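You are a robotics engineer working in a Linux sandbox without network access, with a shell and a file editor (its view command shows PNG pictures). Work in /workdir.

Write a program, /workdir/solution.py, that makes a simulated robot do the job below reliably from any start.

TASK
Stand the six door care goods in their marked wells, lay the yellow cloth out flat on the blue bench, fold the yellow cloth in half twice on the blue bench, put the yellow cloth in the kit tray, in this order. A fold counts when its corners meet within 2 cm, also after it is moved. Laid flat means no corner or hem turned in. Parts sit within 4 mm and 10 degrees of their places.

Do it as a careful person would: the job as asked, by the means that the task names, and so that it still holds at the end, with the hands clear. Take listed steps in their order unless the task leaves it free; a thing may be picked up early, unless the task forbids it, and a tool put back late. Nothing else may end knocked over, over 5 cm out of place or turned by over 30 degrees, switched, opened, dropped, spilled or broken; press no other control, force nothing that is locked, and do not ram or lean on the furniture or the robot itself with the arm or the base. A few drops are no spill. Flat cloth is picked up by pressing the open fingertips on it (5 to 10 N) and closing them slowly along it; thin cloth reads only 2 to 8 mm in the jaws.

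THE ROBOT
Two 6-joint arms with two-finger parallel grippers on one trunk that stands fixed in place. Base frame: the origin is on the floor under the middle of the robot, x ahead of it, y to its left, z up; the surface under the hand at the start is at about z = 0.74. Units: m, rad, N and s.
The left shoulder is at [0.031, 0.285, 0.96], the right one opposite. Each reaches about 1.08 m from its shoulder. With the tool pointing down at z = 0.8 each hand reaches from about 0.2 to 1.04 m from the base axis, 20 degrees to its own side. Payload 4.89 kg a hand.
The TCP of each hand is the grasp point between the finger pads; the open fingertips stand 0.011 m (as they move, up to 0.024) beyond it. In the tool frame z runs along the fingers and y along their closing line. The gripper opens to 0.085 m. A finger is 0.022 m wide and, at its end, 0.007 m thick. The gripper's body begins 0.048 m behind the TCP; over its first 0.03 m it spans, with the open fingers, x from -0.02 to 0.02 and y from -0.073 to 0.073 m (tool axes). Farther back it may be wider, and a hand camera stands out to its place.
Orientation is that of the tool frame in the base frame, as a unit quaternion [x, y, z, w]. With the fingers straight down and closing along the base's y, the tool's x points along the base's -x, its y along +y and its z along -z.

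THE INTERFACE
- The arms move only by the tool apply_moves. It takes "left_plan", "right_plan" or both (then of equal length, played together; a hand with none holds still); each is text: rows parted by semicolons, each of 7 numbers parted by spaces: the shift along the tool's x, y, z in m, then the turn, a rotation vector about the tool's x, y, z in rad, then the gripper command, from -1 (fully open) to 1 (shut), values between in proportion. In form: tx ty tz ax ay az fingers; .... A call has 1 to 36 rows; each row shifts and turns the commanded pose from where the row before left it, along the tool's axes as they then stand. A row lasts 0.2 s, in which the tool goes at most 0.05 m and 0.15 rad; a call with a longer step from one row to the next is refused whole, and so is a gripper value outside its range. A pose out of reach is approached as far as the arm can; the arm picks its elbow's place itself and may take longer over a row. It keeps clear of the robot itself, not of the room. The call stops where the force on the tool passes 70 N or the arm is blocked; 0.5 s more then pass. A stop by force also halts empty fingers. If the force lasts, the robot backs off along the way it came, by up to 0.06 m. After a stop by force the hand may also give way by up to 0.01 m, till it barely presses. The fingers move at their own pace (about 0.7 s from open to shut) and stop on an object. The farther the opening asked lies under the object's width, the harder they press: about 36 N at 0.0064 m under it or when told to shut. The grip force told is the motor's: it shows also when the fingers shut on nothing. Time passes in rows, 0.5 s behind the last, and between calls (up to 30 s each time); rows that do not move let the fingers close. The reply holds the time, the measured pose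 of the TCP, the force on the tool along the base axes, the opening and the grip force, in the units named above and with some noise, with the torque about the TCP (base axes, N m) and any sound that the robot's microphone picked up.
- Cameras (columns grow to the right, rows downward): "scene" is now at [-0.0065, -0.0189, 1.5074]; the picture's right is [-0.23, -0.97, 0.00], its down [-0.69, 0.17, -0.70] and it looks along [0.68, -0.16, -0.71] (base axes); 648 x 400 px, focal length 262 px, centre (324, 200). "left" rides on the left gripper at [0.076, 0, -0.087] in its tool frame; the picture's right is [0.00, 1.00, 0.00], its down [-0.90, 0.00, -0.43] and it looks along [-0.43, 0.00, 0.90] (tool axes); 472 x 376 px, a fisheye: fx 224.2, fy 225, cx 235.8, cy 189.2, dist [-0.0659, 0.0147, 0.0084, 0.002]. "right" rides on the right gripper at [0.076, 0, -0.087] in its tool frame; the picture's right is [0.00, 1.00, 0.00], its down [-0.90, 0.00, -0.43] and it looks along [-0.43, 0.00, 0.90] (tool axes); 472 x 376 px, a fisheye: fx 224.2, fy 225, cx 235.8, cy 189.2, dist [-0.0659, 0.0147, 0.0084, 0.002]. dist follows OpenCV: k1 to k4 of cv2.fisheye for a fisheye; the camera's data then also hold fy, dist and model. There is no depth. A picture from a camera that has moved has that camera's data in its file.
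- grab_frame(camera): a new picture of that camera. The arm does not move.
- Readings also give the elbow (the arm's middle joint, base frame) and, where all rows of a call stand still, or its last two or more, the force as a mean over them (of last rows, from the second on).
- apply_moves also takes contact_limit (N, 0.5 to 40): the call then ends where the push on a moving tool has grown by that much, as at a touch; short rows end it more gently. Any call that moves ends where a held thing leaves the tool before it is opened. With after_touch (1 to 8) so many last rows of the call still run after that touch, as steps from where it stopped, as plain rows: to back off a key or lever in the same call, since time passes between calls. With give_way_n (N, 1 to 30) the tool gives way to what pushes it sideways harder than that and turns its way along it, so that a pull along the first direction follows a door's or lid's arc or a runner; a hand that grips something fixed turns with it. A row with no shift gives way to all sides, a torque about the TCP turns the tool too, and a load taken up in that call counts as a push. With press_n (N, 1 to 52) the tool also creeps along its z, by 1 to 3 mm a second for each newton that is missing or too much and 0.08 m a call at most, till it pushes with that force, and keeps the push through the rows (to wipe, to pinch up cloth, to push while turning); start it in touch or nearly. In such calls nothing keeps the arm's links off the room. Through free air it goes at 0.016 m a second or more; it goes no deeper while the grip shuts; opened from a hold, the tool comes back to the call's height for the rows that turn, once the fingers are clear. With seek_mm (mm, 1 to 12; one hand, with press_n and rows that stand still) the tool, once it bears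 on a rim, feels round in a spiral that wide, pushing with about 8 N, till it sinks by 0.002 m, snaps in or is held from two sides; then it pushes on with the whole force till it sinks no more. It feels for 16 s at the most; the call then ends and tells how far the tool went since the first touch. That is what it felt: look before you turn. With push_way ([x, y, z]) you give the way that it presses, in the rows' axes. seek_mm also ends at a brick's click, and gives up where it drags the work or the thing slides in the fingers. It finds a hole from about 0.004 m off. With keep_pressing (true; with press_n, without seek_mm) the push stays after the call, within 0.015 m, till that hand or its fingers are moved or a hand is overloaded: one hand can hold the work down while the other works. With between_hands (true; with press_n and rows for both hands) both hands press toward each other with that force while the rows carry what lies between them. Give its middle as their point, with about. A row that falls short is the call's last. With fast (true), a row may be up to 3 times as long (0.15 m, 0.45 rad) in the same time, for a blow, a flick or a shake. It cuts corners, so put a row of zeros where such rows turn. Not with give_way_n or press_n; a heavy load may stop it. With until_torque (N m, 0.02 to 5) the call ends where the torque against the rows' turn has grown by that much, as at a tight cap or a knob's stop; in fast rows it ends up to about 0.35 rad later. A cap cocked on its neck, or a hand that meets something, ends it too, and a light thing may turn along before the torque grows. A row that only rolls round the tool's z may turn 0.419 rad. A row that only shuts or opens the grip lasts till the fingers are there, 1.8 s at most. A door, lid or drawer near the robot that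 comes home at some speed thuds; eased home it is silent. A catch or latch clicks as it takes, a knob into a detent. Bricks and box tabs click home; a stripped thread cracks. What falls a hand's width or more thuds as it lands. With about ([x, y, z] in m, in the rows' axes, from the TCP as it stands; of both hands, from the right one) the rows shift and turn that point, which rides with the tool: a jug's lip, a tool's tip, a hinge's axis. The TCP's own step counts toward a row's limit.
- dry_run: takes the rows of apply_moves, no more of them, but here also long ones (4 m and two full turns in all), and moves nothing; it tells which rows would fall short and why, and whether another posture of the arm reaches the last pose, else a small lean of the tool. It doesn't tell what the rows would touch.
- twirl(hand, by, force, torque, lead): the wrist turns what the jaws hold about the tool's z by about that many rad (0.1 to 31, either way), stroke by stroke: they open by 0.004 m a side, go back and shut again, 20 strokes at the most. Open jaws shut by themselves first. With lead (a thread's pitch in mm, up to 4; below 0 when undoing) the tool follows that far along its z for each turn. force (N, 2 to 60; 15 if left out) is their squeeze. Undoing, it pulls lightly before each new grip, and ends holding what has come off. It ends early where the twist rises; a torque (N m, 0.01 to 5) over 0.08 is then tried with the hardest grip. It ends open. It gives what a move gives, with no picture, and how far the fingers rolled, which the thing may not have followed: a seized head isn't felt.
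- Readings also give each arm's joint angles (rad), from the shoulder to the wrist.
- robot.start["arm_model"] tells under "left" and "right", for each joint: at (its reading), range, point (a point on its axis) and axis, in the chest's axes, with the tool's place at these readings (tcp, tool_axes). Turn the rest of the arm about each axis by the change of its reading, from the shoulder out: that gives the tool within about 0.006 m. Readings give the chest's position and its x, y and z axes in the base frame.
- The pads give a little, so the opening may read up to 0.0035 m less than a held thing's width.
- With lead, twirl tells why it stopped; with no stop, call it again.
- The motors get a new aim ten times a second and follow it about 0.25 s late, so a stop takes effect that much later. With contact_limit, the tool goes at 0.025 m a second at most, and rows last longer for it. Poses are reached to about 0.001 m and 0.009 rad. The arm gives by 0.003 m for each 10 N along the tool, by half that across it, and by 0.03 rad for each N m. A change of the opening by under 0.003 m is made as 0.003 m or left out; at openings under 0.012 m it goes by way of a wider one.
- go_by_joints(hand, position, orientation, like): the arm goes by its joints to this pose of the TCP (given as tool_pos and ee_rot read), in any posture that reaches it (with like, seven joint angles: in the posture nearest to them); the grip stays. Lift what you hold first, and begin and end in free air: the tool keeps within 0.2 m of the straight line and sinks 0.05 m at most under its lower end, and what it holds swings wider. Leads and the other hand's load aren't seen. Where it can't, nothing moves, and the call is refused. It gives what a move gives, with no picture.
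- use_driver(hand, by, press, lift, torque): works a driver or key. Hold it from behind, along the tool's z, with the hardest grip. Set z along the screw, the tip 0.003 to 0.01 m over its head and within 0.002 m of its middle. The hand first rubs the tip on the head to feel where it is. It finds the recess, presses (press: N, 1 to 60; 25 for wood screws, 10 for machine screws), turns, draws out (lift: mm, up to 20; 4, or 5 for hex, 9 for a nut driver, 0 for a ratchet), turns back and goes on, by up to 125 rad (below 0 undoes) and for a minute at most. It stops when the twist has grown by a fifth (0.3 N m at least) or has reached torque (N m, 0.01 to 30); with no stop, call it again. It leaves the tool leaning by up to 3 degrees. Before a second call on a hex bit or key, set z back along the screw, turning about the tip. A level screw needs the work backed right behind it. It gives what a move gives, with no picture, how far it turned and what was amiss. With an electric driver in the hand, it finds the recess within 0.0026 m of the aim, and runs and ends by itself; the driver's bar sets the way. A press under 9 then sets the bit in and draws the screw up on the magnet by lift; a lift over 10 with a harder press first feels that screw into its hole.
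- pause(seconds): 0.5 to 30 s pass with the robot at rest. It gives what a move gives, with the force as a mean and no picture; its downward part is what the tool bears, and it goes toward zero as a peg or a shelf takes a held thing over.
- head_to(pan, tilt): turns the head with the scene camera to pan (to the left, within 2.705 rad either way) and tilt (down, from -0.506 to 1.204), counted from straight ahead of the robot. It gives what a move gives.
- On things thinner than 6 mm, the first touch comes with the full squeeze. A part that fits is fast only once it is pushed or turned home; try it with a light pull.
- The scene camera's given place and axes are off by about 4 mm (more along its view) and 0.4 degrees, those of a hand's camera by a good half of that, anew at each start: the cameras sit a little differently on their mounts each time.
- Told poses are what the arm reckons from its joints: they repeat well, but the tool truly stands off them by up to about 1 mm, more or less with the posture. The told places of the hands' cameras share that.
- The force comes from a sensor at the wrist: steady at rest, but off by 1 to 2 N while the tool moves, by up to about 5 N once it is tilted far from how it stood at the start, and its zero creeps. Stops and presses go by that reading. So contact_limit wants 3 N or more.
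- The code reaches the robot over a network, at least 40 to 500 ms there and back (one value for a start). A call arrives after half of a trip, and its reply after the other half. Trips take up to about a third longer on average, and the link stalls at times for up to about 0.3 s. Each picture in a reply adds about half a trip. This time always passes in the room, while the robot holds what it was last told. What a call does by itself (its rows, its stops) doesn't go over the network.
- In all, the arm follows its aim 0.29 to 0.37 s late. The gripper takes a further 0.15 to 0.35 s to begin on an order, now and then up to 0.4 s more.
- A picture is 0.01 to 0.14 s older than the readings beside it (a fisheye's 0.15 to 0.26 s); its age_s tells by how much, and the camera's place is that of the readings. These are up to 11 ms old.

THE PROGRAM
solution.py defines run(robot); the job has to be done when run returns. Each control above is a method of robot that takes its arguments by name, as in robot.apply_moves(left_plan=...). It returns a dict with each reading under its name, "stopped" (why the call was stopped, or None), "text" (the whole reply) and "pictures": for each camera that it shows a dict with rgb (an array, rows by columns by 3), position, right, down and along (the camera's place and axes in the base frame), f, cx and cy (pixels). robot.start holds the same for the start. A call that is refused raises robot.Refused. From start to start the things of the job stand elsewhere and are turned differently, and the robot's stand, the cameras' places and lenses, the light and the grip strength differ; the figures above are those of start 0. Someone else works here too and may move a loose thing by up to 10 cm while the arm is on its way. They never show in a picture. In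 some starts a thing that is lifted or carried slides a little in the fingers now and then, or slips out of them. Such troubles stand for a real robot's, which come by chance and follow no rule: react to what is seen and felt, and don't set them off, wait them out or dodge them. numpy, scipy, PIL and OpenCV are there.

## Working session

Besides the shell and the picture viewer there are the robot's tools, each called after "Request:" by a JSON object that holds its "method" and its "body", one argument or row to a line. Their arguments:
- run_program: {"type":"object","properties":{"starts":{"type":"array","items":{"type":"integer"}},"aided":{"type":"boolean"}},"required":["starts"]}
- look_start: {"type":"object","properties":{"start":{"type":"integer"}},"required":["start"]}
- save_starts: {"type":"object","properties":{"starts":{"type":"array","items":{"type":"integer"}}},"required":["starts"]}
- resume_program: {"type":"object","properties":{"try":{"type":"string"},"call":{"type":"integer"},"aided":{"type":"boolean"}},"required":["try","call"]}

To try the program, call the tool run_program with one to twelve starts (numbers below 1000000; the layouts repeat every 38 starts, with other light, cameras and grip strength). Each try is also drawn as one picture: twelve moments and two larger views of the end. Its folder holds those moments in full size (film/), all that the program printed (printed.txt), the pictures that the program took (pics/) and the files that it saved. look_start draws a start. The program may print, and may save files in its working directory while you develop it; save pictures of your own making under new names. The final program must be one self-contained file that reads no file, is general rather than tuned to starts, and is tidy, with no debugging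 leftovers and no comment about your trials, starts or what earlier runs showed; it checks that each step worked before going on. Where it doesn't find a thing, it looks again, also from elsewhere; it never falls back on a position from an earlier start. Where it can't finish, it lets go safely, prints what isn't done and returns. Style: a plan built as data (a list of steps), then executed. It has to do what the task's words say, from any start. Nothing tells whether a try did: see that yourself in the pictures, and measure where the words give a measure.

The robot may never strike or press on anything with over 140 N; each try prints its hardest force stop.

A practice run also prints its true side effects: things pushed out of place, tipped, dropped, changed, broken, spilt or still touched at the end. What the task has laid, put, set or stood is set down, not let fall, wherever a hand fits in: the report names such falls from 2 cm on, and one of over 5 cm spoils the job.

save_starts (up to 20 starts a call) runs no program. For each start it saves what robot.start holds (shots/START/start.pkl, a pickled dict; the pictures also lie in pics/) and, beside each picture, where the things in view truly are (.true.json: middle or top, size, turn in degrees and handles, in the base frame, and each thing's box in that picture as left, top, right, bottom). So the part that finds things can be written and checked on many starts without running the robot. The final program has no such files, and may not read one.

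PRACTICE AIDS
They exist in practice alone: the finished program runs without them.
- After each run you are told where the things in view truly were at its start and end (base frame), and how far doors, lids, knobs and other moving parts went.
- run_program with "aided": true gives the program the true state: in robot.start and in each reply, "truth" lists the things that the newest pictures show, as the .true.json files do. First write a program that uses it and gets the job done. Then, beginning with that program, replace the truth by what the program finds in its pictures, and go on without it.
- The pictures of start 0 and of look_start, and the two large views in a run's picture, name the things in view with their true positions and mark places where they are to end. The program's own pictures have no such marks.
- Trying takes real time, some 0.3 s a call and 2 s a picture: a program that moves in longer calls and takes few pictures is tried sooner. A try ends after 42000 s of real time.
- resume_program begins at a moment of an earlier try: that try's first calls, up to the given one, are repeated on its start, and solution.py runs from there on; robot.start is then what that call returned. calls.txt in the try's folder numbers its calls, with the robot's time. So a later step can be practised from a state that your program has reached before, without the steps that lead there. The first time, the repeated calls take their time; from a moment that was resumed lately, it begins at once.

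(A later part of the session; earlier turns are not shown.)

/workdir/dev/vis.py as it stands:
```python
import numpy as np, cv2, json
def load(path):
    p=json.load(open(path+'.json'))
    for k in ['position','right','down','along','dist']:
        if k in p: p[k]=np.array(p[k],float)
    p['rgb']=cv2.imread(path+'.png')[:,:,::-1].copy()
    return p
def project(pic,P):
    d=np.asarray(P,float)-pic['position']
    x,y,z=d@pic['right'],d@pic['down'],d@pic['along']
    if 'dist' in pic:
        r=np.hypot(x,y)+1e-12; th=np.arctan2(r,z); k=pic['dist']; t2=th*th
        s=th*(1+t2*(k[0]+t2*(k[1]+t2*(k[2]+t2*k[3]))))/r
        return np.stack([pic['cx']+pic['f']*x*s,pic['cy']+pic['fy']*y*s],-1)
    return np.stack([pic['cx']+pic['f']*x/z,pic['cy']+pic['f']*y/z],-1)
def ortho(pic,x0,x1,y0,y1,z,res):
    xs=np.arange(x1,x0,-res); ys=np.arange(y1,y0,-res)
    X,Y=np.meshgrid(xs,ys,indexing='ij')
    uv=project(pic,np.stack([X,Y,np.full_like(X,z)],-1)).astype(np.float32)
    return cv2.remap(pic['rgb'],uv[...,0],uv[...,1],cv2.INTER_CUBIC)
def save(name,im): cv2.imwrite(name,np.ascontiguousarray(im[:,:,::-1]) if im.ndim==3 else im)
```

```bash
cd /workdir && cat dev/debug.py dev/keys.py dev/exp14.py dev/rep.py dev/strip.py dev/crop.py
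```

```text
# ---- debugging layer ----
import pickle, time, traceback
LOG = open("log.txt", "w", buffering=1)
def print(*a):
    LOG.write(" ".join(str(x) for x in a) + "\n")
np.set_printoptions(precision=4, suppress=True, linewidth=200)
TAG = ["look"]; COUNT = [0]; TRUTH = [None]
_play = Rig.play
def play(self, tracks, options):
    t = time.time()
    try:
        return _play(self, tracks, options)
    finally:
        extra = {k: v for k, v in self.now.items() if ("reach" in k or k == "stopped" or "sound" in k or "heard" in k) and v}
        print(f"  t={self.now['t']:.1f}", *[f"{h[0]} {self.pose(h)[0]} e{np.linalg.norm(self.pose(h)[0] - tracks[h][-1][0]) * 1000:.1f} w={self.width(h):.4f} g={self.now[h + '_grasp_force']} F={self.now[h + '_force']}" for h in tracks], options or "", str(extra)[:260] if extra else "", f"({time.time() - t:.0f}s)")
Rig.play = play
_look = Rig.look
class Tap:
    def __init__(self, robot): self.robot = robot
    def __getattr__(self, k): return getattr(self.robot, k)
    def grab_frame(self, camera):
        r = self.robot.grab_frame(camera=camera)
        TRUTH[0] = r.get("truth"); COUNT[0] += 1
        pickle.dump(dict(r["pictures"][camera], truth=TRUTH[0], now={k: v for k, v in RIG[0].now.items() if k not in ("pictures", "arm_model")}), open(f"d{COUNT[0]:03d}_{TAG[0]}_{camera}.pkl", "wb"))
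        for c in TRUTH[0] or []:
            if c["name"] == "yellow cloth":
                print("CLOTH", TAG[0], c["own_corners"], c["top_z"], c["lies_open"])
        return r
RIG = [None]
_init = Rig.__init__
def init(self, robot):
    RIG[0] = self
    _init(self, Tap(robot))
    for h in HANDS:
        w = self.now[h + "_grip_width"]
        self.gap[h] = OPEN if w > 0.08 else 0.0 if w < 0.01 else w
Rig.__init__ = init
def tag(t):
    TAG[0] = t
    print("==", t)
def slide(rig, y0, y1):
    R = upright(np.pi / 2)
    rig.move({"right": [(np.array([0.6635, y0, 0.87]), R, 0.03), (np.array([0.6635, y0, 0.777]),)]})
    rig.set_gap(["right"], 0.0)
    rig.move({"right": [(np.array([0.6635, y1, 0.777]),)]}, speed=0.06)
    rig.set_gap(["right"], 0.03)
    rig.move({"right": [(np.array([0.6635, y1, 0.87]),)]})
def DEV(t):
    old = TAG[0]; TAG[0] = t
    for cam in DEVCAMS: RIG[0].look(cam)
    TAG[0] = old
DEVCAMS = ["right"]
def show(c):
    print("OUTLINE area", round(c.area, 3), "len", c.lengths, "blunt", c.blunt, "waves", np.array(c.waves), "corners", np.round(c.corners, 3).tolist())
    return c
KEYS = [5749, 6443, 5633, 6815, 6334, 6080, 5541, 5363, 6477, 6975, 5617, 5280]
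DEVCAMS = ["scene"]
def run(robot):
    rig = Rig(robot)
    key = round(robot.start["left_tool_pos"][0] * 1e4)
    k = KEYS.index(key) if key in KEYS else 0
    hem = [FRONT - OVERHANG, FRONT + 0.012][k % 2]
    print("VARIANT", k, round(hem, 3))
    robot.head_to(pan=-0.1, tilt=0.65)
    try:
        slide(rig, -0.33, -0.43)
        for n in range(6):
            tag(f"r{n}" if n else "heap"); c = survey(rig, 0.741 if n else 0.75)
            if c.lies_flat() or n == 5 or n == 4 and c.area > 0.95: break
            try:
                tag(f"g{n}")
                if np.linalg.norm(c.tips[0] - c.tips[3]) < 0.15 or c.area < 0.38 or n == 0:
                    open_heap(rig, c)
                else:
                    draw_out(rig, c)
            except Trouble as e:
                print("TROUBLE", e); put_cloth_down(rig)
        if c.area < 0.9: raise Trouble("not flat")
        tag("gf1"); first_fold(rig, c)
        tag("fold1"); c = survey(rig, 0.742, (0.55, LANE))
        tag("gturn"); turn_lengthwise(rig, c)
        tag("fold1t"); c = survey(rig, 0.742, (0.62, LANE))
        tag("gf2"); second_fold(rig, c, hem)
        tag("fold2"); c = survey(rig, 0.742, (0.55, LANE), 0.2)
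        tag("fold2p"); c = push_to_front(rig, c)
        slide(rig, -0.427, -0.327)
        tag("gstow"); stow(rig, c, (0.762, -0.33))
        tag("end"); survey(rig, 0.756, (0.76, -0.33), 0.2)
    except Trouble as e:
        print("FAILED", e); tag("gfail"); rig.look("scene")
    except Exception:
        print(traceback.format_exc())
import sys,glob,re,numpy as np
# rep.py RUN : corner gaps per stage
for d in sorted(glob.glob(f'/workdir/runs/{sys.argv[1]}_start*'),key=lambda d:int(d.split('start')[-1])):
    out=[]
    for l in open(d+'/log.txt'):
        if l.startswith('VARIANT'): out.append(l.strip()[8:])
        m=re.match(r'CLOTH (\S+) (\[\[.*\]\]) (\S+) (\S+)',l)
        if m:
            t=m[1]; K=np.array(eval(m[2])); D=lambda i,j:np.linalg.norm(K[i]-K[j])*1000
            if t.startswith('fold1'):
                a=min([(D(0,3),D(1,2)),(D(0,1),D(3,2))],key=max); out.append(f"{t}:{a[0]:.0f},{a[1]:.0f}")
            elif t.startswith('fold2') or t.startswith('end'):
                out.append(f"{t}:{max(D(i,j) for i in range(4) for j in range(4)):.0f}/{max(np.linalg.norm(K[i,:2]-K[j,:2])*1000 for i in range(4) for j in range(4)):.0f}")
            elif t!='heap': out.append(f"{t}:{m[4]}")
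        if l.startswith(('TROUBLE','FAILED','Traceback')): out.append('<'+l.strip()[:110]+'>')
    print(d.split('start')[-1],' '.join(out))
import sys,glob,pickle; sys.path.insert(0,'/workdir/dev')
from vis import *
# strip.py run starts tags scale
run=sys.argv[1]; starts=sys.argv[2].split(','); tags=sys.argv[3].split(','); res=float(sys.argv[4]); per=int(sys.argv[5]) if len(sys.argv)>5 else 1
rows=[]
for s in starts:
    row=[]
    for tag in tags:
        fs=sorted(glob.glob(f'/workdir/runs/{run}_start{s}/d*_{tag}_*.pkl'))
        n=len(np.arange(0.98,0.56,-res)); im=np.zeros((n,len(np.arange(0.13,-0.29,-res)),3),np.uint8)
        if fs:
            p=pickle.load(open(fs[-1],'rb')); im=ortho(p,0.56,0.98,-0.29,0.13,0.742,res)
            for t in p['truth'] or []:
                if t['name']=='yellow cloth':
                    for i,c in enumerate(t['own_corners']): cv2.circle(im,(int((0.13-c[1])/res),int((0.98-c[0])/res)),2,[(255,0,0),(0,160,0),(0,0,255),(0,0,0)][i],-1)
                    cv2.putText(im,f"{s} {tag} {t['lies_open']}",(2,12),0,0.45,(255,255,255),1)
        row.append(im)
    rows.append(np.hstack(row))
while len(rows)%per: rows.append(rows[0]*0)
save('/workdir/pics/m.png',np.vstack([np.hstack(rows[i:i+per]) for i in range(0,len(rows),per)]))
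import sys,glob,pickle; sys.path.insert(0,'/workdir/dev')
from vis import *
import os
cols=int(sys.argv[1]); sc=float(sys.argv[2]); x0,x1,y0,y1=map(int,sys.argv[3].split(','))
ims=[]
for pat in sys.argv[4:]:
  for f in sorted(glob.glob('/workdir/runs/'+pat)):
    p=pickle.load(open(f,'rb')); im=cv2.resize(p['rgb'][y0:y1,x0:x1],None,fx=sc,fy=sc,interpolation=cv2.INTER_CUBIC)
    im=(255*(im/255.)**0.75).astype(np.uint8)
    cv2.putText(im,f.split('/')[-2].split('start')[-1]+' '+os.path.basename(f)[1:-4],(3,14),0,0.5,(255,0,0),1); ims.append(im)
while len(ims)%cols: ims.append(ims[0]*0)
save('/workdir/pics/m.png',np.vstack([np.hstack(ims[i:i+cols]) for i in range(0,len(ims),cols)]))
```

```bash
cd /workdir && python dev/rep.py 018 && python dev/strip.py 018 10,12,31,2 heap,r1,r2,r3,r4 0.0014 1 && ls runs/018_start10 | head -50
```

```text
2 0 0.574 r1:0.53 gdrag:0.53 gbit:0.55 r2:0.99 gdrag:0.99 gbit:0.98 gf1:0.53 gf1:0.53 fold1:31,32 <FAILED a hand has no cloth> gfail:0.54
4 1 0.602 r1:0.59 gdrag:0.59 gbit:0.61 r2:0.99 gdrag:0.98 gbit:0.99 gf1:0.52 gf1:0.52 fold1:21,35 gbit:0.5 fold1t:186,177 <FAILED a hand has no cloth> gfail:0.41
5 2 0.574 r1:0.76 gdrag:0.77 gbit:0.78 r2:0.98 gdrag:0.99 gbit:0.99 gf1:0.52 gf1:0.52 fold1:25,32 gbit:0.54 fold1t:244,16 <FAILED a hand has no cloth> gfail:0.54
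8 3 0.602 r1:0.73 gdrag:0.78 gbit:0.79 r2:0.98 gdrag:1.0 gbit:0.99 gf1:0.55 gf1:0.55 fold1:31,31 gbit:0.57 fold1t:246,19 <FAILED a hand has no cloth> gfail:0.54
10 4 0.574 r1:0.62 gdrag:0.62 gbit:0.62 r2:0.84 gdrag:0.84 gbit:0.84 r3:0.85 gdrag:0.87 gbit:0.87 r4:0.84 gdrag:0.85 gbit:0.84 r5:0.85 <FAILED not flat> gfail:0.85
12 5 0.602 r1:0.49 gdrag:0.46 gbit:0.45 r2:0.79 gdrag:0.8 gbit:0.8 r3:0.81 gdrag:0.82 gbit:0.82 r4:0.82 gdrag:0.83 gbit:0.83 r5:0.83 <FAILED not flat> gfail:0.83
13 6 0.574 r1:0.58 gdrag:0.66 gbit:0.68 r2:0.99 gdrag:0.98 gbit:0.98 gf1:0.49 gf1:0.49 fold1:6,24 gbit:0.51 fold1t:6,274 gbit:0.59 gf2:0.3 gf2:0.3 fold2:41/40 gbit:0.28 end:148/145
21 7 0.602 r1:0.73 gdrag:0.77 gbit:0.77 r2:1.0 gdrag:0.98 gbit:0.98 gf1:0.56 gf1:0.56 fold1:6,14 gbit:0.51 fold1t:5,13 gbit:0.51 gf2:0.29 gf2:0.29 fold2:31/31 fold2p:31/31 fold2p:31/31 <FAILED a hand has no cloth> gfail:0.27
27 8 0.574 r1:0.51 gdrag:0.52 gbit:0.53 r2:0.89 gdrag:0.94 gbit:0.94 r3:0.99 gdrag:0.99 gbit:0.99 gf1:0.5 gf1:0.5 fold1:26,6 gbit:0.5 fold1t:15,6 gbit:0.51 gf2:0.26 gf2:0.26 fold2:14/13 gbit:0.26 end:10/9
31 9 0.602 r1:0.7 gdrag:0.69 gbit:0.69 r2:0.85 gdrag:0.84 gbit:0.84 r3:0.85 gdrag:0.87 gbit:0.87 r4:0.85 gdrag:0.84 gbit:0.85 r5:0.86 <FAILED not flat> gfail:0.86
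34 10 0.574 r1:0.61 gdrag:0.59 gbit:0.61 r2:0.99 gdrag:0.98 gbit:0.98 gf1:0.5 gf1:0.5 fold1:6,13 gbit:0.52 fold1t:1,11 gbit:0.51 gf2:0.26 gf2:0.26 fold2:24/17 gbit:0.27 end:36/34
36 11 0.602 <TROUBLE stopped in row 3 (left hand): the held thing left the tool; the commanded pose is now the measured one> r1:0.29 <TROUBLE a hand has no cloth> r2:0.29 r3:0.57 gdrag:0.55 gbit:0.56 r4:0.98 gdrag:0.98 gbit:0.98 gf1:0.56 gf1:0.56 fold1:10,22 gbit:0.5 fold1t:7,171 <FAILED a hand has no cloth> gfail:0.43
calls.txt
d001_heap_right.pkl
d002_r1_right.pkl
d003_gdrag_scene.pkl
d004_gbit_scene.pkl
d005_r2_right.pkl
d006_gdrag_scene.pkl
d007_gbit_scene.pkl
d008_r3_right.pkl
d009_gdrag_scene.pkl
d010_gbit_scene.pkl
d011_r4_right.pkl
d012_gdrag_scene.pkl
d013_gbit_scene.pkl
d014_r5_right.pkl
d015_gfail_scene.pkl
film
film.png
log.txt
pics
printed.txt
solution.py
```

View /workdir/pics/m.png

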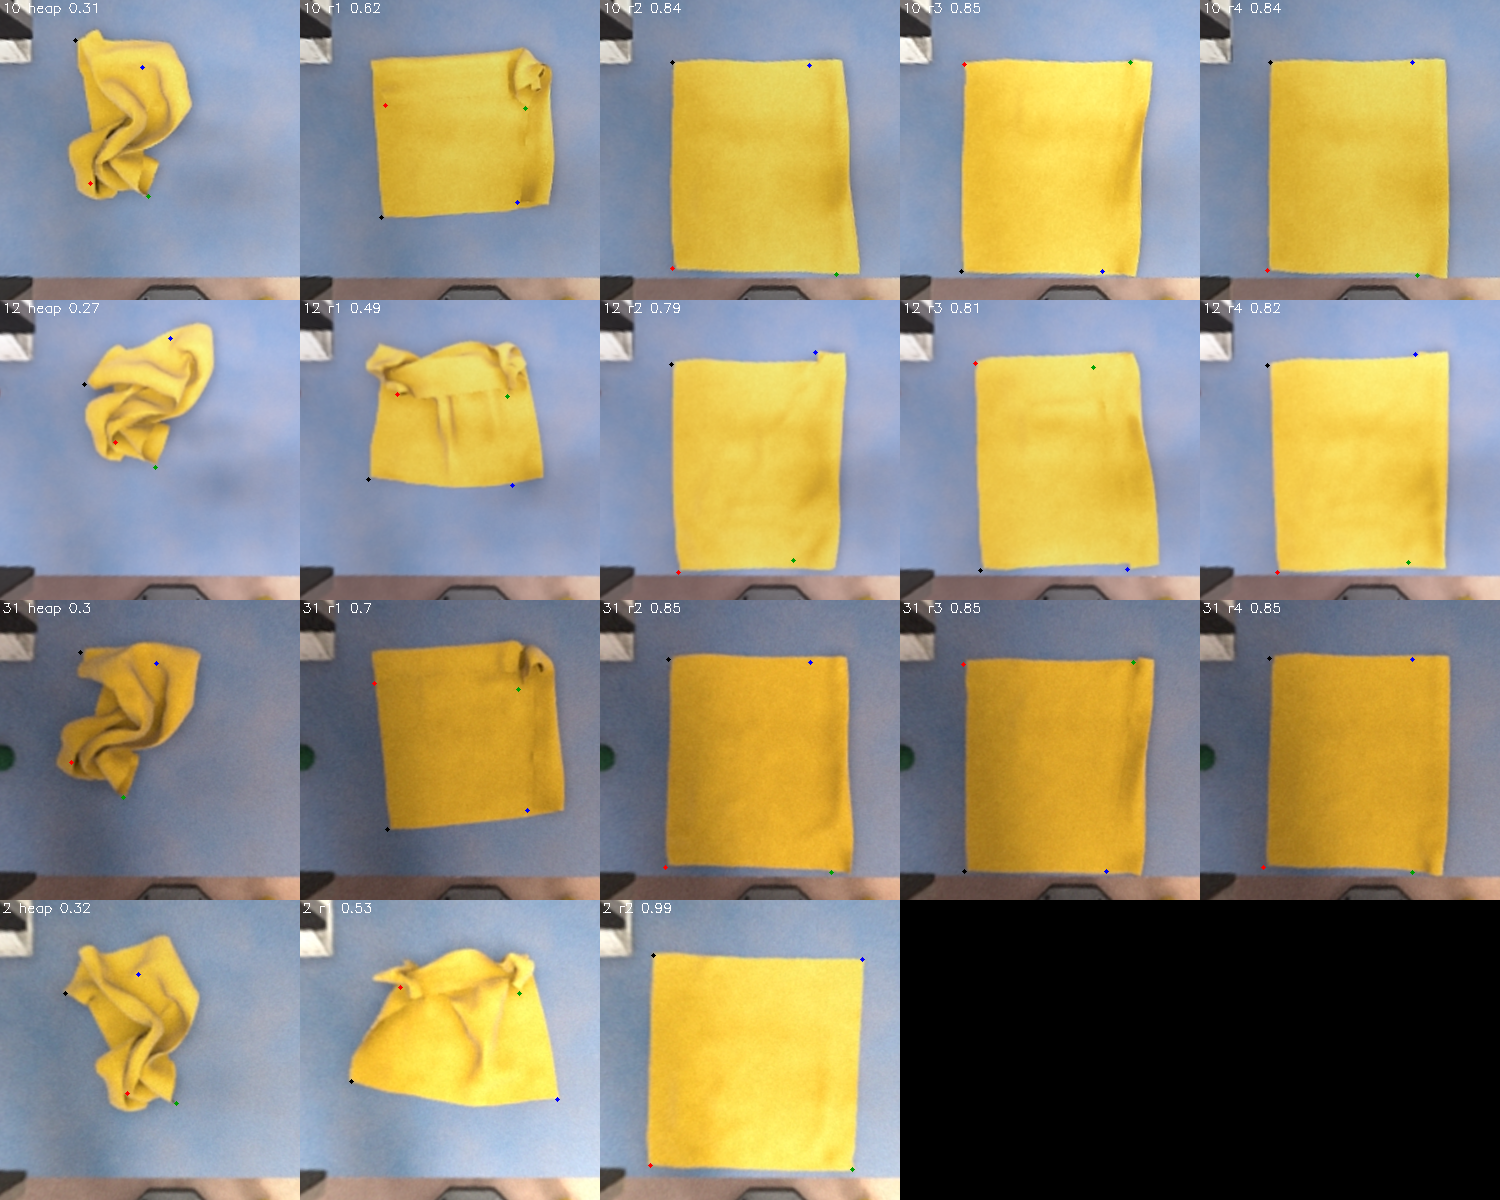

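```bash
cd /workdir && for s in 10 12 31; do echo "-- $s"; grep -E "^CLOTH (r[1-4]|gdrag)" runs/018_start$s/log.txt | cut -c1-160; done; grep -n "" runs/018_start27/log.txt | sed -n '75,175p' | cut -c1-230
```

```text
-- 10
CLOTH r1 [[0.833, 0.011, 0.742], [0.828, -0.186, 0.744], [0.697, -0.174, 0.743], [0.676, 0.016, 0.741]] 0.769 0.62
CLOTH gdrag [[0.733, 0.004, 0.741], [0.713, -0.192, 0.744], [0.583, -0.171, 0.743], [0.577, 0.019, 0.741]] 0.769 0.62
CLOTH r2 [[0.604, 0.028, 0.741], [0.596, -0.201, 0.741], [0.888, -0.163, 0.741], [0.893, 0.029, 0.741]] 0.756 0.84
CLOTH gdrag [[0.581, 0.026, 0.728], [0.573, -0.202, 0.738], [0.865, -0.159, 0.741], [0.865, 0.034, 0.741]] 0.755 0.84
CLOTH r3 [[0.89, 0.04, 0.747], [0.893, -0.193, 0.748], [0.6, -0.154, 0.742], [0.6, 0.044, 0.742]] 0.757 0.85
CLOTH gdrag [[0.867, 0.043, 0.747], [0.873, -0.19, 0.748], [0.58, -0.154, 0.739], [0.577, 0.044, 0.74]] 0.756 0.87
CLOTH r4 [[0.602, 0.035, 0.741], [0.595, -0.174, 0.741], [0.893, -0.168, 0.741], [0.893, 0.032, 0.741]] 0.755 0.84
CLOTH gdrag [[0.582, 0.033, 0.734], [0.58, -0.175, 0.74], [0.877, -0.161, 0.741], [0.87, 0.04, 0.741]] 0.755 0.85
-- 12
CLOTH r1 [[0.848, -0.006, 0.741], [0.845, -0.16, 0.742], [0.721, -0.167, 0.741], [0.729, 0.034, 0.744]] 0.776 0.49
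CLOTH gdrag [[0.691, -0.004, 0.741], [0.69, -0.159, 0.742], [0.567, -0.167, 0.734], [0.573, 0.034, 0.732]] 0.776 0.46
CLOTH r2 [[0.599, 0.02, 0.743], [0.616, -0.141, 0.74], [0.906, -0.171, 0.741], [0.89, 0.03, 0.741]] 0.756 0.79
CLOTH gdrag [[0.574, 0.021, 0.733], [0.588, -0.14, 0.74], [0.879, -0.172, 0.741], [0.863, 0.033, 0.741]] 0.754 0.8
CLOTH r3 [[0.891, 0.025, 0.741], [0.886, -0.141, 0.747], [0.603, -0.189, 0.748], [0.601, 0.017, 0.741]] 0.758 0.81
CLOTH gdrag [[0.865, 0.02, 0.741], [0.855, -0.147, 0.747], [0.571, -0.188, 0.741], [0.574, 0.017, 0.738]] 0.758 0.82
CLOTH r4 [[0.599, 0.022, 0.743], [0.612, -0.162, 0.741], [0.904, -0.172, 0.741], [0.888, 0.035, 0.741]] 0.756 0.82
CLOTH gdrag [[0.576, 0.023, 0.734], [0.582, -0.162, 0.738], [0.876, -0.176, 0.741], [0.864, 0.03, 0.741]] 0.755 0.83
-- 31
CLOTH r1 [[0.863, 0.026, 0.745], [0.855, -0.176, 0.745], [0.685, -0.189, 0.742], [0.658, 0.007, 0.745]] 0.777 0.7
CLOTH gdrag [[0.776, 0.024, 0.745], [0.755, -0.179, 0.746], [0.58, -0.178, 0.741], [0.569, 0.017, 0.739]] 0.778 0.69
CLOTH r2 [[0.606, 0.039, 0.741], [0.599, -0.194, 0.743], [0.893, -0.165, 0.741], [0.897, 0.034, 0.741]] 0.758 0.85
CLOTH gdrag [[0.577, 0.038, 0.73], [0.573, -0.195, 0.744], [0.867, -0.159, 0.741], [0.865, 0.041, 0.741]] 0.759 0.84
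CLOTH r3 [[0.89, 0.041, 0.743], [0.893, -0.197, 0.751], [0.6, -0.159, 0.742], [0.6, 0.04, 0.744]] 0.756 0.85
CLOTH gdrag [[0.866, 0.043, 0.744], [0.87, -0.195, 0.75], [0.577, -0.159, 0.741], [0.575, 0.04, 0.741]] 0.755 0.87
CLOTH r4 [[0.606, 0.041, 0.741], [0.598, -0.168, 0.745], [0.897, -0.168, 0.741], [0.898, 0.033, 0.741]] 0.76 0.85
CLOTH gdrag [[0.581, 0.039, 0.729], [0.577, -0.168, 0.743], [0.875, -0.157, 0.741], [0.867, 0.045, 0.741]] 0.759 0.84
75:== gf1
76:  t=142.8 l [0.6415 0.0314 0.7943] e0.4 w=0.0000 g=22.9 F=[-0.3, -0.7, 0.1] r [ 0.6372 -0.2229  0.795 ] e1.1 w=0.0000 g=20.2 F=[0.1, 0.0, 0.0]   (6s)
77:  t=144.2 l [0.6413 0.0315 0.7661] e0.4 w=0.0000 g=22.8 F=[-0.5, -0.7, 0.0] r [ 0.6378 -0.2229  0.7658] e0.6 w=0.0000 g=20.1 F=[0.5, -0.4, 0.3]   (4s)
78:  t=145.6 l [0.6414 0.0312 0.7651] e1.0 w=0.0000 g=22.8 F=[-1.7, -0.1, 5.9] r [ 0.6377 -0.2227  0.7652] e0.6 w=0.0000 g=20.5 F=[0.5, -0.1, 4.4] {'press_n': 4}  (7s)
79:  t=147.0 l [0.6063 0.031  0.7651] e0.6 w=0.0000 g=22.3 F=[0.6, -0.5, 2.4] r [ 0.6066 -0.223   0.7652] e0.4 w=0.0000 g=20.4 F=[1.9, 0.3, 4.3] {'press_n': 4}  (11s)
80:  t=148.4 l [0.6058 0.0317 0.8111] e2.9 w=0.0000 g=22.4 F=[0.1, -0.9, -0.6] r [ 0.6052 -0.2222  0.8121] e2.1 w=0.0000 g=20.2 F=[0.6, -0.2, -0.4]   (10s)
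81:CLOTH gdrag [[0.865, 0.06, 0.745], [0.872, -0.23, 0.745], [0.576, -0.24, 0.739], [0.572, 0.051, 0.738]] 0.746 0.99
82:  t=152.0 l [0.5389 0.035  0.7496] e0.6 w=0.0479 g=0.1 F=[0.3, -0.7, -1.1] r [ 0.5381 -0.2259  0.7496] e0.9 w=0.0479 g=0.0 F=[-0.9, 1.0, 0.1]   (7s)
83:  t=153.6 l [0.579  0.0343 0.7489] e0.4 w=0.0479 g=0.0 F=[0.1, -0.3, -2.0] r [ 0.5795 -0.2253  0.7491] e0.8 w=0.0479 g=0.1 F=[-1.0, 1.0, -0.8]   (3s)
84:  t=155.2 l [0.5747 0.0346 0.7743] e0.6 w=0.0479 g=0.0 F=[0.1, -0.9, -1.3] r [ 0.5751 -0.2251  0.7738] e0.6 w=0.0479 g=0.0 F=[-0.7, 0.9, -0.7]   (6s)
85:  t=157.4 l [0.5651 0.0341 0.7605] e0.6 w=0.0140 g=0.0 F=[0.3, 0.2, -1.4] r [ 0.5652 -0.226   0.76  ] e0.5 w=0.0144 g=0.0 F=[-1.3, 0.9, 0.5]   (11s)
86:  t=159.4 l [0.5652 0.0342 0.7604] e0.2 w=0.0014 g=27.6 F=[0.2, -0.1, -1.3] r [ 0.5652 -0.226   0.76  ] e0.0 w=0.0014 g=27.5 F=[-1.2, 1.0, 0.4]   (15s)
87:CLOTH gbit [[0.865, 0.06, 0.745], [0.872, -0.23, 0.745], [0.58, -0.24, 0.754], [0.576, 0.049, 0.755]] 0.756 0.99
88:  t=162.6 l [0.6995 0.0416 1.0942] e1.7 w=0.0014 g=28.1 F=[0.5, -0.4, -0.1] r [ 0.7009 -0.2207  1.0936] e1.2 w=0.0014 g=27.4 F=[0.8, -0.4, -0.5]   (33s)
89:  t=167.0 l [0.7746 0.0398 0.8189] e0.7 w=0.0014 g=28.0 F=[-0.5, 0.4, -0.1] r [ 0.7738 -0.2199  0.8193] e0.4 w=0.0014 g=27.9 F=[0.3, -0.2, 0.0]   (45s)
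90:  t=168.8 l [0.8412 0.0399 0.8141] e0.8 w=0.0014 g=27.7 F=[-0.5, -0.3, -0.3] r [ 0.8413 -0.2195  0.8136] e1.0 w=0.0014 g=27.8 F=[0.1, -0.2, -0.3]   (18s)
91:  t=172.8 l [0.6034 0.0393 0.8134] e1.6 w=0.0014 g=28.2 F=[0.7, 0.0, -1.1] r [ 0.6029 -0.2204  0.8125] e0.7 w=0.0014 g=27.6 F=[-0.7, 1.4, 0.3]   (38s)
92:CLOTH gf1 [[0.58, 0.064, 0.727], [0.576, -0.225, 0.729], [0.616, -0.234, 0.805], [0.612, 0.054, 0.808]] 0.808 0.5
93:CLOTH gf1 [[0.58, 0.064, 0.727], [0.576, -0.225, 0.729], [0.616, -0.234, 0.805], [0.612, 0.054, 0.808]] 0.808 0.5
94:BELOW [0.5741 0.0642] [ 0.6025 -0.2265]
95:  t=175.5 l [0.5659 0.0473 0.7671] e0.6 w=0.0014 g=27.9 F=[0.2, -0.1, -1.1] r [ 0.5906 -0.2112  0.7675] e0.7 w=0.0014 g=27.5 F=[-0.4, 1.2, 0.4]   (32s)
96:  t=177.3 l [0.566  0.0473 0.767 ] e0.1 w=0.0115 g=0.0 F=[0.1, -0.1, -1.1] r [ 0.5909 -0.2111  0.7665] e1.0 w=0.0115 g=0.0 F=[-0.7, 1.5, 0.3]   (13s)
97:  t=178.9 l [0.5213 0.0432 0.7899] e0.4 w=0.0115 g=0.0 F=[0.7, 0.2, -1.7] r [ 0.546  -0.2158  0.7893] e0.7 w=0.0115 g=0.1 F=[-0.4, 2.2, 0.4]   (10s)
98:  t=180.9 l [0.5214 0.0433 0.7899] e0.1 w=0.0403 g=0.0 F=[0.2, 0.3, -1.4] r [ 0.5461 -0.2158  0.7892] e0.1 w=0.0407 g=0.1 F=[-0.5, 2.1, 0.4]   (3s)
99:  t=182.4 l [0.5212 0.0432 0.8393] e0.6 w=0.0403 g=0.0 F=[0.3, -0.3, -2.0] r [ 0.5465 -0.2158  0.8394] e0.4 w=0.0407 g=0.0 F=[-1.1, 1.2, -0.4]   (3s)
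100:  t=185.2 l [0.6    0.0508 0.9421] e1.0 w=0.0403 g=0.1 F=[-0.7, -0.7, -0.3] r [ 0.5998 -0.2297  0.9419] e0.5 w=0.0403 g=0.1 F=[-0.1, -0.1, -0.4]   (4s)
101:== fold1
102:  t=187.0 l [0.6004 0.1795 0.9601] e0.6 w=0.0504 g=0.1 F=[-0.8, -1.1, 0.0] r [ 0.5497 -0.0903  1.03  ] e0.4 w=0.0853 g=0.1 F=[0.6, -0.7, -0.2]   (3s)
103:CLOTH fold1 [[0.584, 0.063, 0.713], [0.574, -0.224, 0.732], [0.577, -0.222, 0.737], [0.573, 0.065, 0.737]] 0.755 0.49
104:OUTLINE area 0.503 len [0.1393 0.3004 0.1485 0.2915] blunt [0.0046 0.0015 0.0024 0.0056] waves [0.0053 0.0012 0.0014 0.0037] corners [[0.574, 0.066], [0.713, 0.072], [0.718, -0.228], [0.57, -0.226]]
105:== gturn
106:  t=195.3 l [0.5389 0.0467 0.7489] e1.0 w=0.0475 g=0.0 F=[-0.3, -0.4, -1.1] r [ 0.5383 -0.2069  0.7486] e1.1 w=0.0475 g=0.0 F=[-0.9, 1.2, 0.5]   (12s)
107:  t=196.9 l [0.5789 0.0481 0.7494] e0.5 w=0.0475 g=0.0 F=[-0.6, -0.6, -1.6] r [ 0.5789 -0.2074  0.7494] e0.4 w=0.0475 g=0.0 F=[-1.7, 1.0, 0.1]   (7s)
108:  t=198.5 l [0.5758 0.0478 0.7741] e0.6 w=0.0475 g=0.1 F=[-0.5, -0.4, -1.6] r [ 0.5746 -0.2085  0.7742] e1.0 w=0.0475 g=0.0 F=[-1.4, 1.2, 0.1]   (10s)
109:  t=200.7 l [0.5643 0.0476 0.7603] e0.9 w=0.0137 g=0.1 F=[0.3, -0.9, -1.7] r [ 0.565  -0.2076  0.7606] e0.6 w=0.0140 g=0.1 F=[-0.7, 1.4, 0.2]   (16s)
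110:  t=202.8 l [0.5644 0.0476 0.7603] e0.1 w=0.0025 g=27.7 F=[0.3, -0.8, -1.7] r [ 0.5651 -0.2075  0.7606] e0.1 w=0.0022 g=27.6 F=[-1.1, 1.2, 0.2]   (16s)
111:CLOTH gbit [[0.589, 0.064, 0.749], [0.575, -0.223, 0.756], [0.577, -0.222, 0.755], [0.575, 0.063, 0.756]] 0.757 0.5
112:  t=205.5 l [0.6738 0.0466 0.9523] e1.5 w=0.0025 g=27.9 F=[-0.2, -0.7, -0.5] r [ 0.6733 -0.2091  0.953 ] e1.4 w=0.0022 g=27.8 F=[-0.8, -0.1, -0.7]   (20s)
113:  t=209.5 l [0.5912 0.0387 0.9526] e1.2 w=0.0025 g=28.1 F=[0.0, -0.4, -1.1] r [0.8461 0.0391 0.9513] e2.4 w=0.0022 g=27.6 F=[0.6, -0.2, -1.2]   (33s)
114:  t=213.3 l [ 0.5925 -0.1196  0.7777] e0.8 w=0.0025 g=27.9 F=[0.2, -1.0, -1.2] r [ 0.8469 -0.1203  0.7777] e1.1 w=0.0022 g=27.7 F=[1.4, 0.9, -0.5]   (35s)
115:  t=215.2 l [ 0.5927 -0.1197  0.7779] e0.3 w=0.0144 g=0.1 F=[0.1, -1.1, -1.3] r [ 0.8469 -0.12    0.7777] e0.3 w=0.0140 g=0.0 F=[1.1, 0.5, -0.6]   (15s)
116:  t=216.8 l [ 0.5927 -0.1496  0.8179] e0.2 w=0.0144 g=0.0 F=[-0.2, -1.4, -1.3] r [ 0.8463 -0.1503  0.8175] e0.8 w=0.0140 g=0.0 F=[1.6, 0.4, -0.1]   (10s)
117:  t=219.2 l [ 0.5927 -0.1495  0.8177] e0.2 w=0.0403 g=0.0 F=[-0.2, -1.1, -1.1] r [ 0.8462 -0.1503  0.8174] e0.1 w=0.0400 g=0.0 F=[1.5, 0.3, -0.1]   (4s)
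118:  t=220.6 l [ 0.5928 -0.1499  0.8678] e0.4 w=0.0403 g=0.1 F=[0.2, -1.2, -1.6] r [ 0.8463 -0.1502  0.8679] e0.5 w=0.0400 g=0.1 F=[1.2, 0.1, -0.8]   (3s)
119:  t=224.8 l [0.6801 0.0368 0.9419] e1.0 w=0.0403 g=0.1 F=[-0.7, -0.3, -0.4] r [ 0.6804 -0.2187  0.9405] e1.5 w=0.0400 g=0.1 F=[0.5, -0.2, -0.6]   (7s)
120:== fold1t
121:  t=230.3 l [0.5997 0.1798 0.9592] e0.9 w=0.0493 g=0.0 F=[-0.8, -0.7, -0.3] r [ 0.6205 -0.0894  1.0313] e1.5 w=0.0853 g=0.1 F=[0.4, -0.1, -0.5]   (9s)
122:CLOTH fold1t [[0.576, -0.119, 0.741], [0.865, -0.125, 0.741], [0.861, -0.121, 0.743], [0.573, -0.116, 0.755]] 0.755 0.51
123:OUTLINE area 0.523 len [0.2972 0.1516 0.2945 0.1496] blunt [0.0046 0.0016 0.0062 0.0129] waves [0.0028 0.0063 0.008  0.0018] corners [[0.569, 0.019], [0.867, 0.021], [0.868, -0.131], [0.573, -0.131]]
124:== gf2
125:  t=234.3 l [0.5371 0.0073 0.7497] e0.7 w=0.0493 g=0.1 F=[-0.7, -0.2, -1.0] r [ 0.5366 -0.1199  0.7487] e0.5 w=0.0479 g=0.0 F=[-0.8, 0.9, 0.3]   (6s)
126:  t=235.9 l [0.577  0.0072 0.7495] e0.6 w=0.0493 g=0.1 F=[-1.0, -0.4, -0.8] r [ 0.5772 -0.1192  0.7496] e1.0 w=0.0479 g=0.0 F=[-1.3, 1.4, 0.6]   (3s)
127:  t=237.5 l [0.5733 0.0078 0.774 ] e0.3 w=0.0493 g=0.1 F=[0.1, 0.1, -1.4] r [ 0.5742 -0.1206  0.7734] e1.1 w=0.0479 g=0.1 F=[-0.9, 2.0, -0.4]   (9s)
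128:  t=239.8 l [0.5638 0.0085 0.7601] e0.5 w=0.0140 g=0.2 F=[-0.5, -0.5, -1.2] r [ 0.5624 -0.1208  0.7603] e1.1 w=0.0140 g=0.1 F=[-0.4, 1.4, -0.1]   (16s)
129:  t=242.0 l [0.5638 0.0085 0.7601] e0.0 w=0.0022 g=28.0 F=[-0.6, -0.4, -1.0] r [ 0.5624 -0.1208  0.7604] e0.1 w=0.0022 g=28.0 F=[-0.5, 1.2, 0.2]   (20s)
130:CLOTH gbit [[0.577, -0.127, 0.754], [0.863, -0.121, 0.741], [0.859, -0.117, 0.743], [0.57, -0.11, 0.757]] 0.758 0.51
131:  t=245.3 l [ 0.7    -0.0247  1.0935] e0.7 w=0.0022 g=28.6 F=[-1.0, -0.7, -0.5] r [ 0.7007 -0.1553  1.0934] e1.0 w=0.0014 g=28.1 F=[0.0, -0.3, -0.6]   (31s)
132:  t=249.7 l [ 0.7729 -0.025   0.8177] e1.4 w=0.0022 g=27.6 F=[-1.0, -0.5, -0.2] r [ 0.7722 -0.1551  0.8178] e2.0 w=0.0014 g=28.1 F=[0.6, -0.3, 0.0]   (47s)
133:  t=251.6 l [ 0.8419 -0.0259  0.8138] e0.5 w=0.0022 g=28.4 F=[-0.9, -0.4, -0.1] r [ 0.843  -0.1545  0.8136] e1.0 w=0.0014 g=27.7 F=[0.2, 0.2, -0.1]   (19s)
134:  t=255.4 l [ 0.6039 -0.025   0.8118] e0.5 w=0.0022 g=28.1 F=[-0.3, -1.0, -1.4] r [ 0.6033 -0.1541  0.8125] e1.0 w=0.0022 g=28.2 F=[-0.3, 1.5, 0.6]   (43s)
135:CLOTH gf2 [[0.616, -0.16, 0.805], [0.58, -0.149, 0.745], [0.582, -0.157, 0.741], [0.61, -0.143, 0.808]] 0.808 0.26
136:CLOTH gf2 [[0.616, -0.16, 0.805], [0.58, -0.149, 0.745], [0.582, -0.157, 0.741], [0.611, -0.143, 0.808]] 0.808 0.26
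137:BELOW [ 0.5825 -0.0106] [ 0.5823 -0.1577]
138:  t=258.1 l [ 0.5728 -0.0194  0.7674] e0.8 w=0.0022 g=27.8 F=[-0.4, -0.2, -1.0] r [ 0.5717 -0.1475  0.7668] e1.4 w=0.0022 g=27.9 F=[-0.6, 1.2, 0.0]   (31s)
139:  t=259.9 l [ 0.5728 -0.0194  0.7673] e0.1 w=0.0119 g=0.1 F=[-0.5, -0.1, -0.9] r [ 0.5717 -0.1476  0.7668] e0.1 w=0.0119 g=0.1 F=[-1.0, 1.0, -0.1]   (23s)
140:  t=261.5 l [ 0.5294 -0.0098  0.7894] e0.7 w=0.0119 g=0.1 F=[-0.2, 0.2, -1.3] r [ 0.5284 -0.158   0.7886] e0.9 w=0.0119 g=0.1 F=[-0.5, 0.9, 0.2]   (11s)
141:  t=263.5 l [ 0.5294 -0.0099  0.7894] e0.1 w=0.0400 g=0.0 F=[-0.1, 0.3, -1.5] r [ 0.5285 -0.1581  0.7885] e0.2 w=0.0400 g=0.1 F=[-0.5, 1.0, 0.0]   (4s)
142:  t=264.9 l [ 0.5294 -0.0098  0.8388] e0.6 w=0.0400 g=0.1 F=[0.0, -0.6, -1.7] r [ 0.5288 -0.1581  0.839 ] e0.6 w=0.0400 g=0.0 F=[-0.7, 1.2, -0.5]   (2s)
143:  t=267.8 l [0.6004 0.0505 0.9426] e1.3 w=0.0400 g=0.1 F=[-0.1, -0.8, -0.5] r [ 0.6001 -0.2298  0.9419] e0.4 w=0.0400 g=0.1 F=[0.0, -0.6, 0.0]   (5s)
144:== fold2
145:  t=269.6 l [0.5989 0.1797 0.9598] e1.2 w=0.0500 g=0.1 F=[-1.1, -0.2, -0.5] r [ 0.5501 -0.0898  0.9392] e0.8 w=0.0853 g=0.0 F=[0.6, -1.2, -0.1]   (3s)
146:CLOTH fold2 [[0.581, -0.158, 0.741], [0.58, -0.15, 0.743], [0.582, -0.157, 0.74], [0.576, -0.146, 0.746]] 0.759 0.26
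147:OUTLINE area 0.271 len [0.1531 0.1471 0.1534 0.1507] blunt [0.0033 0.0012 0.0031 0.0056] waves [0.0039 0.0011 0.0009 0.0009] corners [[0.578, -0.009], [0.731, -0.008], [0.731, -0.155], [0.577, -0.16]]
148:== fold2p
149:  t=273.6 r [ 0.6654 -0.4265  0.7776] e2.1 w=0.0302 g=0.0 F=[0.3, 0.0, 0.0]   (7s)
150:  t=275.6 r [ 0.6651 -0.4263  0.7775] e0.4 w=0.0072 g=27.6 F=[-1.6, 0.7, 0.2]   (5s)
151:  t=278.4 r [ 0.6645 -0.3276  0.7766] e1.2 w=0.0072 g=27.3 F=[0.3, -1.9, -0.8]   (9s)
152:  t=280.2 r [ 0.6645 -0.3276  0.7766] e0.0 w=0.0295 g=0.1 F=[1.0, -1.1, -0.6]   (4s)
153:  t=281.9 r [ 0.6633 -0.3274  0.8697] e0.5 w=0.0295 g=0.0 F=[0.1, -0.4, -0.9]   (4s)
154:== gstow
155:  t=285.5 l [ 0.538  -0.0241  0.7492] e1.3 w=0.0472 g=0.0 F=[-1.1, 0.0, -0.7] r [ 0.5367 -0.1453  0.7495] e1.0 w=0.0479 g=0.1 F=[-0.9, 1.4, 0.6]   (8s)
156:  t=287.1 l [ 0.577  -0.0227  0.7492] e0.6 w=0.0472 g=0.1 F=[-0.4, -0.4, -1.5] r [ 0.5781 -0.147   0.7497] e1.6 w=0.0479 g=0.0 F=[-1.3, 1.2, -0.2]   (5s)
157:  t=288.7 l [ 0.5737 -0.0233  0.7741] e0.3 w=0.0472 g=0.2 F=[-0.6, 0.4, -1.3] r [ 0.5723 -0.1456  0.7739] e1.3 w=0.0479 g=0.1 F=[-0.9, 1.2, -0.4]   (8s)
158:  t=291.0 l [ 0.5633 -0.0226  0.7595] e0.4 w=0.0140 g=0.0 F=[-0.3, 0.1, -1.2] r [ 0.5643 -0.1466  0.7603] e1.0 w=0.0140 g=0.0 F=[-0.5, 1.5, 0.1]   (18s)
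159:  t=293.0 l [ 0.5633 -0.0226  0.7596] e0.1 w=0.0025 g=28.2 F=[-0.2, 0.5, -0.8] r [ 0.5643 -0.1467  0.7603] e0.1 w=0.0022 g=28.0 F=[-0.3, 1.3, 0.3]   (21s)
160:CLOTH gbit [[0.583, -0.158, 0.752], [0.584, -0.15, 0.751], [0.587, -0.157, 0.75], [0.577, -0.145, 0.755]] 0.759 0.26
161:  t=296.1 l [ 0.6665 -0.018   0.9588] e1.1 w=0.0029 g=28.5 F=[-1.1, -0.9, -0.7] r [ 0.6651 -0.1421  0.96  ] e1.4 w=0.0022 g=28.1 F=[-0.8, 0.6, -0.1]   (35s)
162:  t=299.5 l [ 0.8293 -0.264   0.9389] e0.6 w=0.0029 g=27.5 F=[-0.9, -0.1, -0.3] r [ 0.8277 -0.3882  0.9404] e1.0 w=0.0022 g=27.9 F=[-1.0, 0.5, -0.6]   (40s)
163:  t=302.6 l [ 0.6894 -0.2647  0.7809] e1.1 w=0.0029 g=27.5 F=[-0.6, 0.3, -0.5] r [ 0.6884 -0.3885  0.7817] e0.7 w=0.0022 g=27.8 F=[0.1, 0.3, 0.2]   (39s)
164:  t=304.4 l [ 0.6895 -0.2647  0.781 ] e0.1 w=0.0176 g=0.0 F=[-0.7, 0.4, -0.6] r [ 0.6885 -0.3885  0.7818] e0.1 w=0.0180 g=0.1 F=[-0.5, 0.1, -0.1]   (19s)
165:  t=306.0 l [ 0.6581 -0.2423  0.826 ] e1.0 w=0.0176 g=0.1 F=[-0.3, 0.7, -0.4] r [ 0.6547 -0.3893  0.8313] e0.6 w=0.0180 g=0.1 F=[-0.6, 0.6, -0.3]   (8s)
166:  t=307.8 l [ 0.6582 -0.2423  0.8261] e0.1 w=0.0407 g=0.0 F=[-0.5, 0.4, -0.2] r [ 0.6548 -0.3893  0.8312] e0.1 w=0.0400 g=0.0 F=[-0.5, 0.6, -0.1]   (3s)
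167:  t=309.2 l [ 0.6578 -0.2425  0.8767] e0.7 w=0.0407 g=0.1 F=[-1.3, -0.1, -0.3] r [ 0.6549 -0.3892  0.8811] e0.2 w=0.0400 g=0.1 F=[-0.6, 0.3, -0.7]   (3s)
168:  t=311.4 l [ 0.6534 -0.0779  0.9404] e0.3 w=0.0407 g=0.2 F=[-0.2, -0.1, -0.4] r [ 0.6535 -0.3195  0.9408] e0.6 w=0.0400 g=0.1 F=[0.1, -1.4, -0.3]   (4s)
169:== end
170:  t=314.4 l [0.5993 0.1796 0.9613] e1.5 w=0.0508 g=0.1 F=[-0.8, -0.5, -0.5] r [ 0.7606 -0.3299  0.9392] e1.0 w=0.0853 g=0.1 F=[-0.1, -0.7, -0.6]   (5s)
171:CLOTH end [[0.694, -0.405, 0.747], [0.691, -0.396, 0.748], [0.693, -0.403, 0.747], [0.693, -0.399, 0.751]] 0.763 0.27
172:OUTLINE area 0.249 len [0.1457 0.1417 0.1413 0.1485] blunt [0.0049 0.001  0.0008 0.003 ] waves [0.0061 0.001  0.001  0.0013] corners [[0.692, -0.26], [0.838, -0.26], [0.838, -0.402], [0.697, -0.408]]
```

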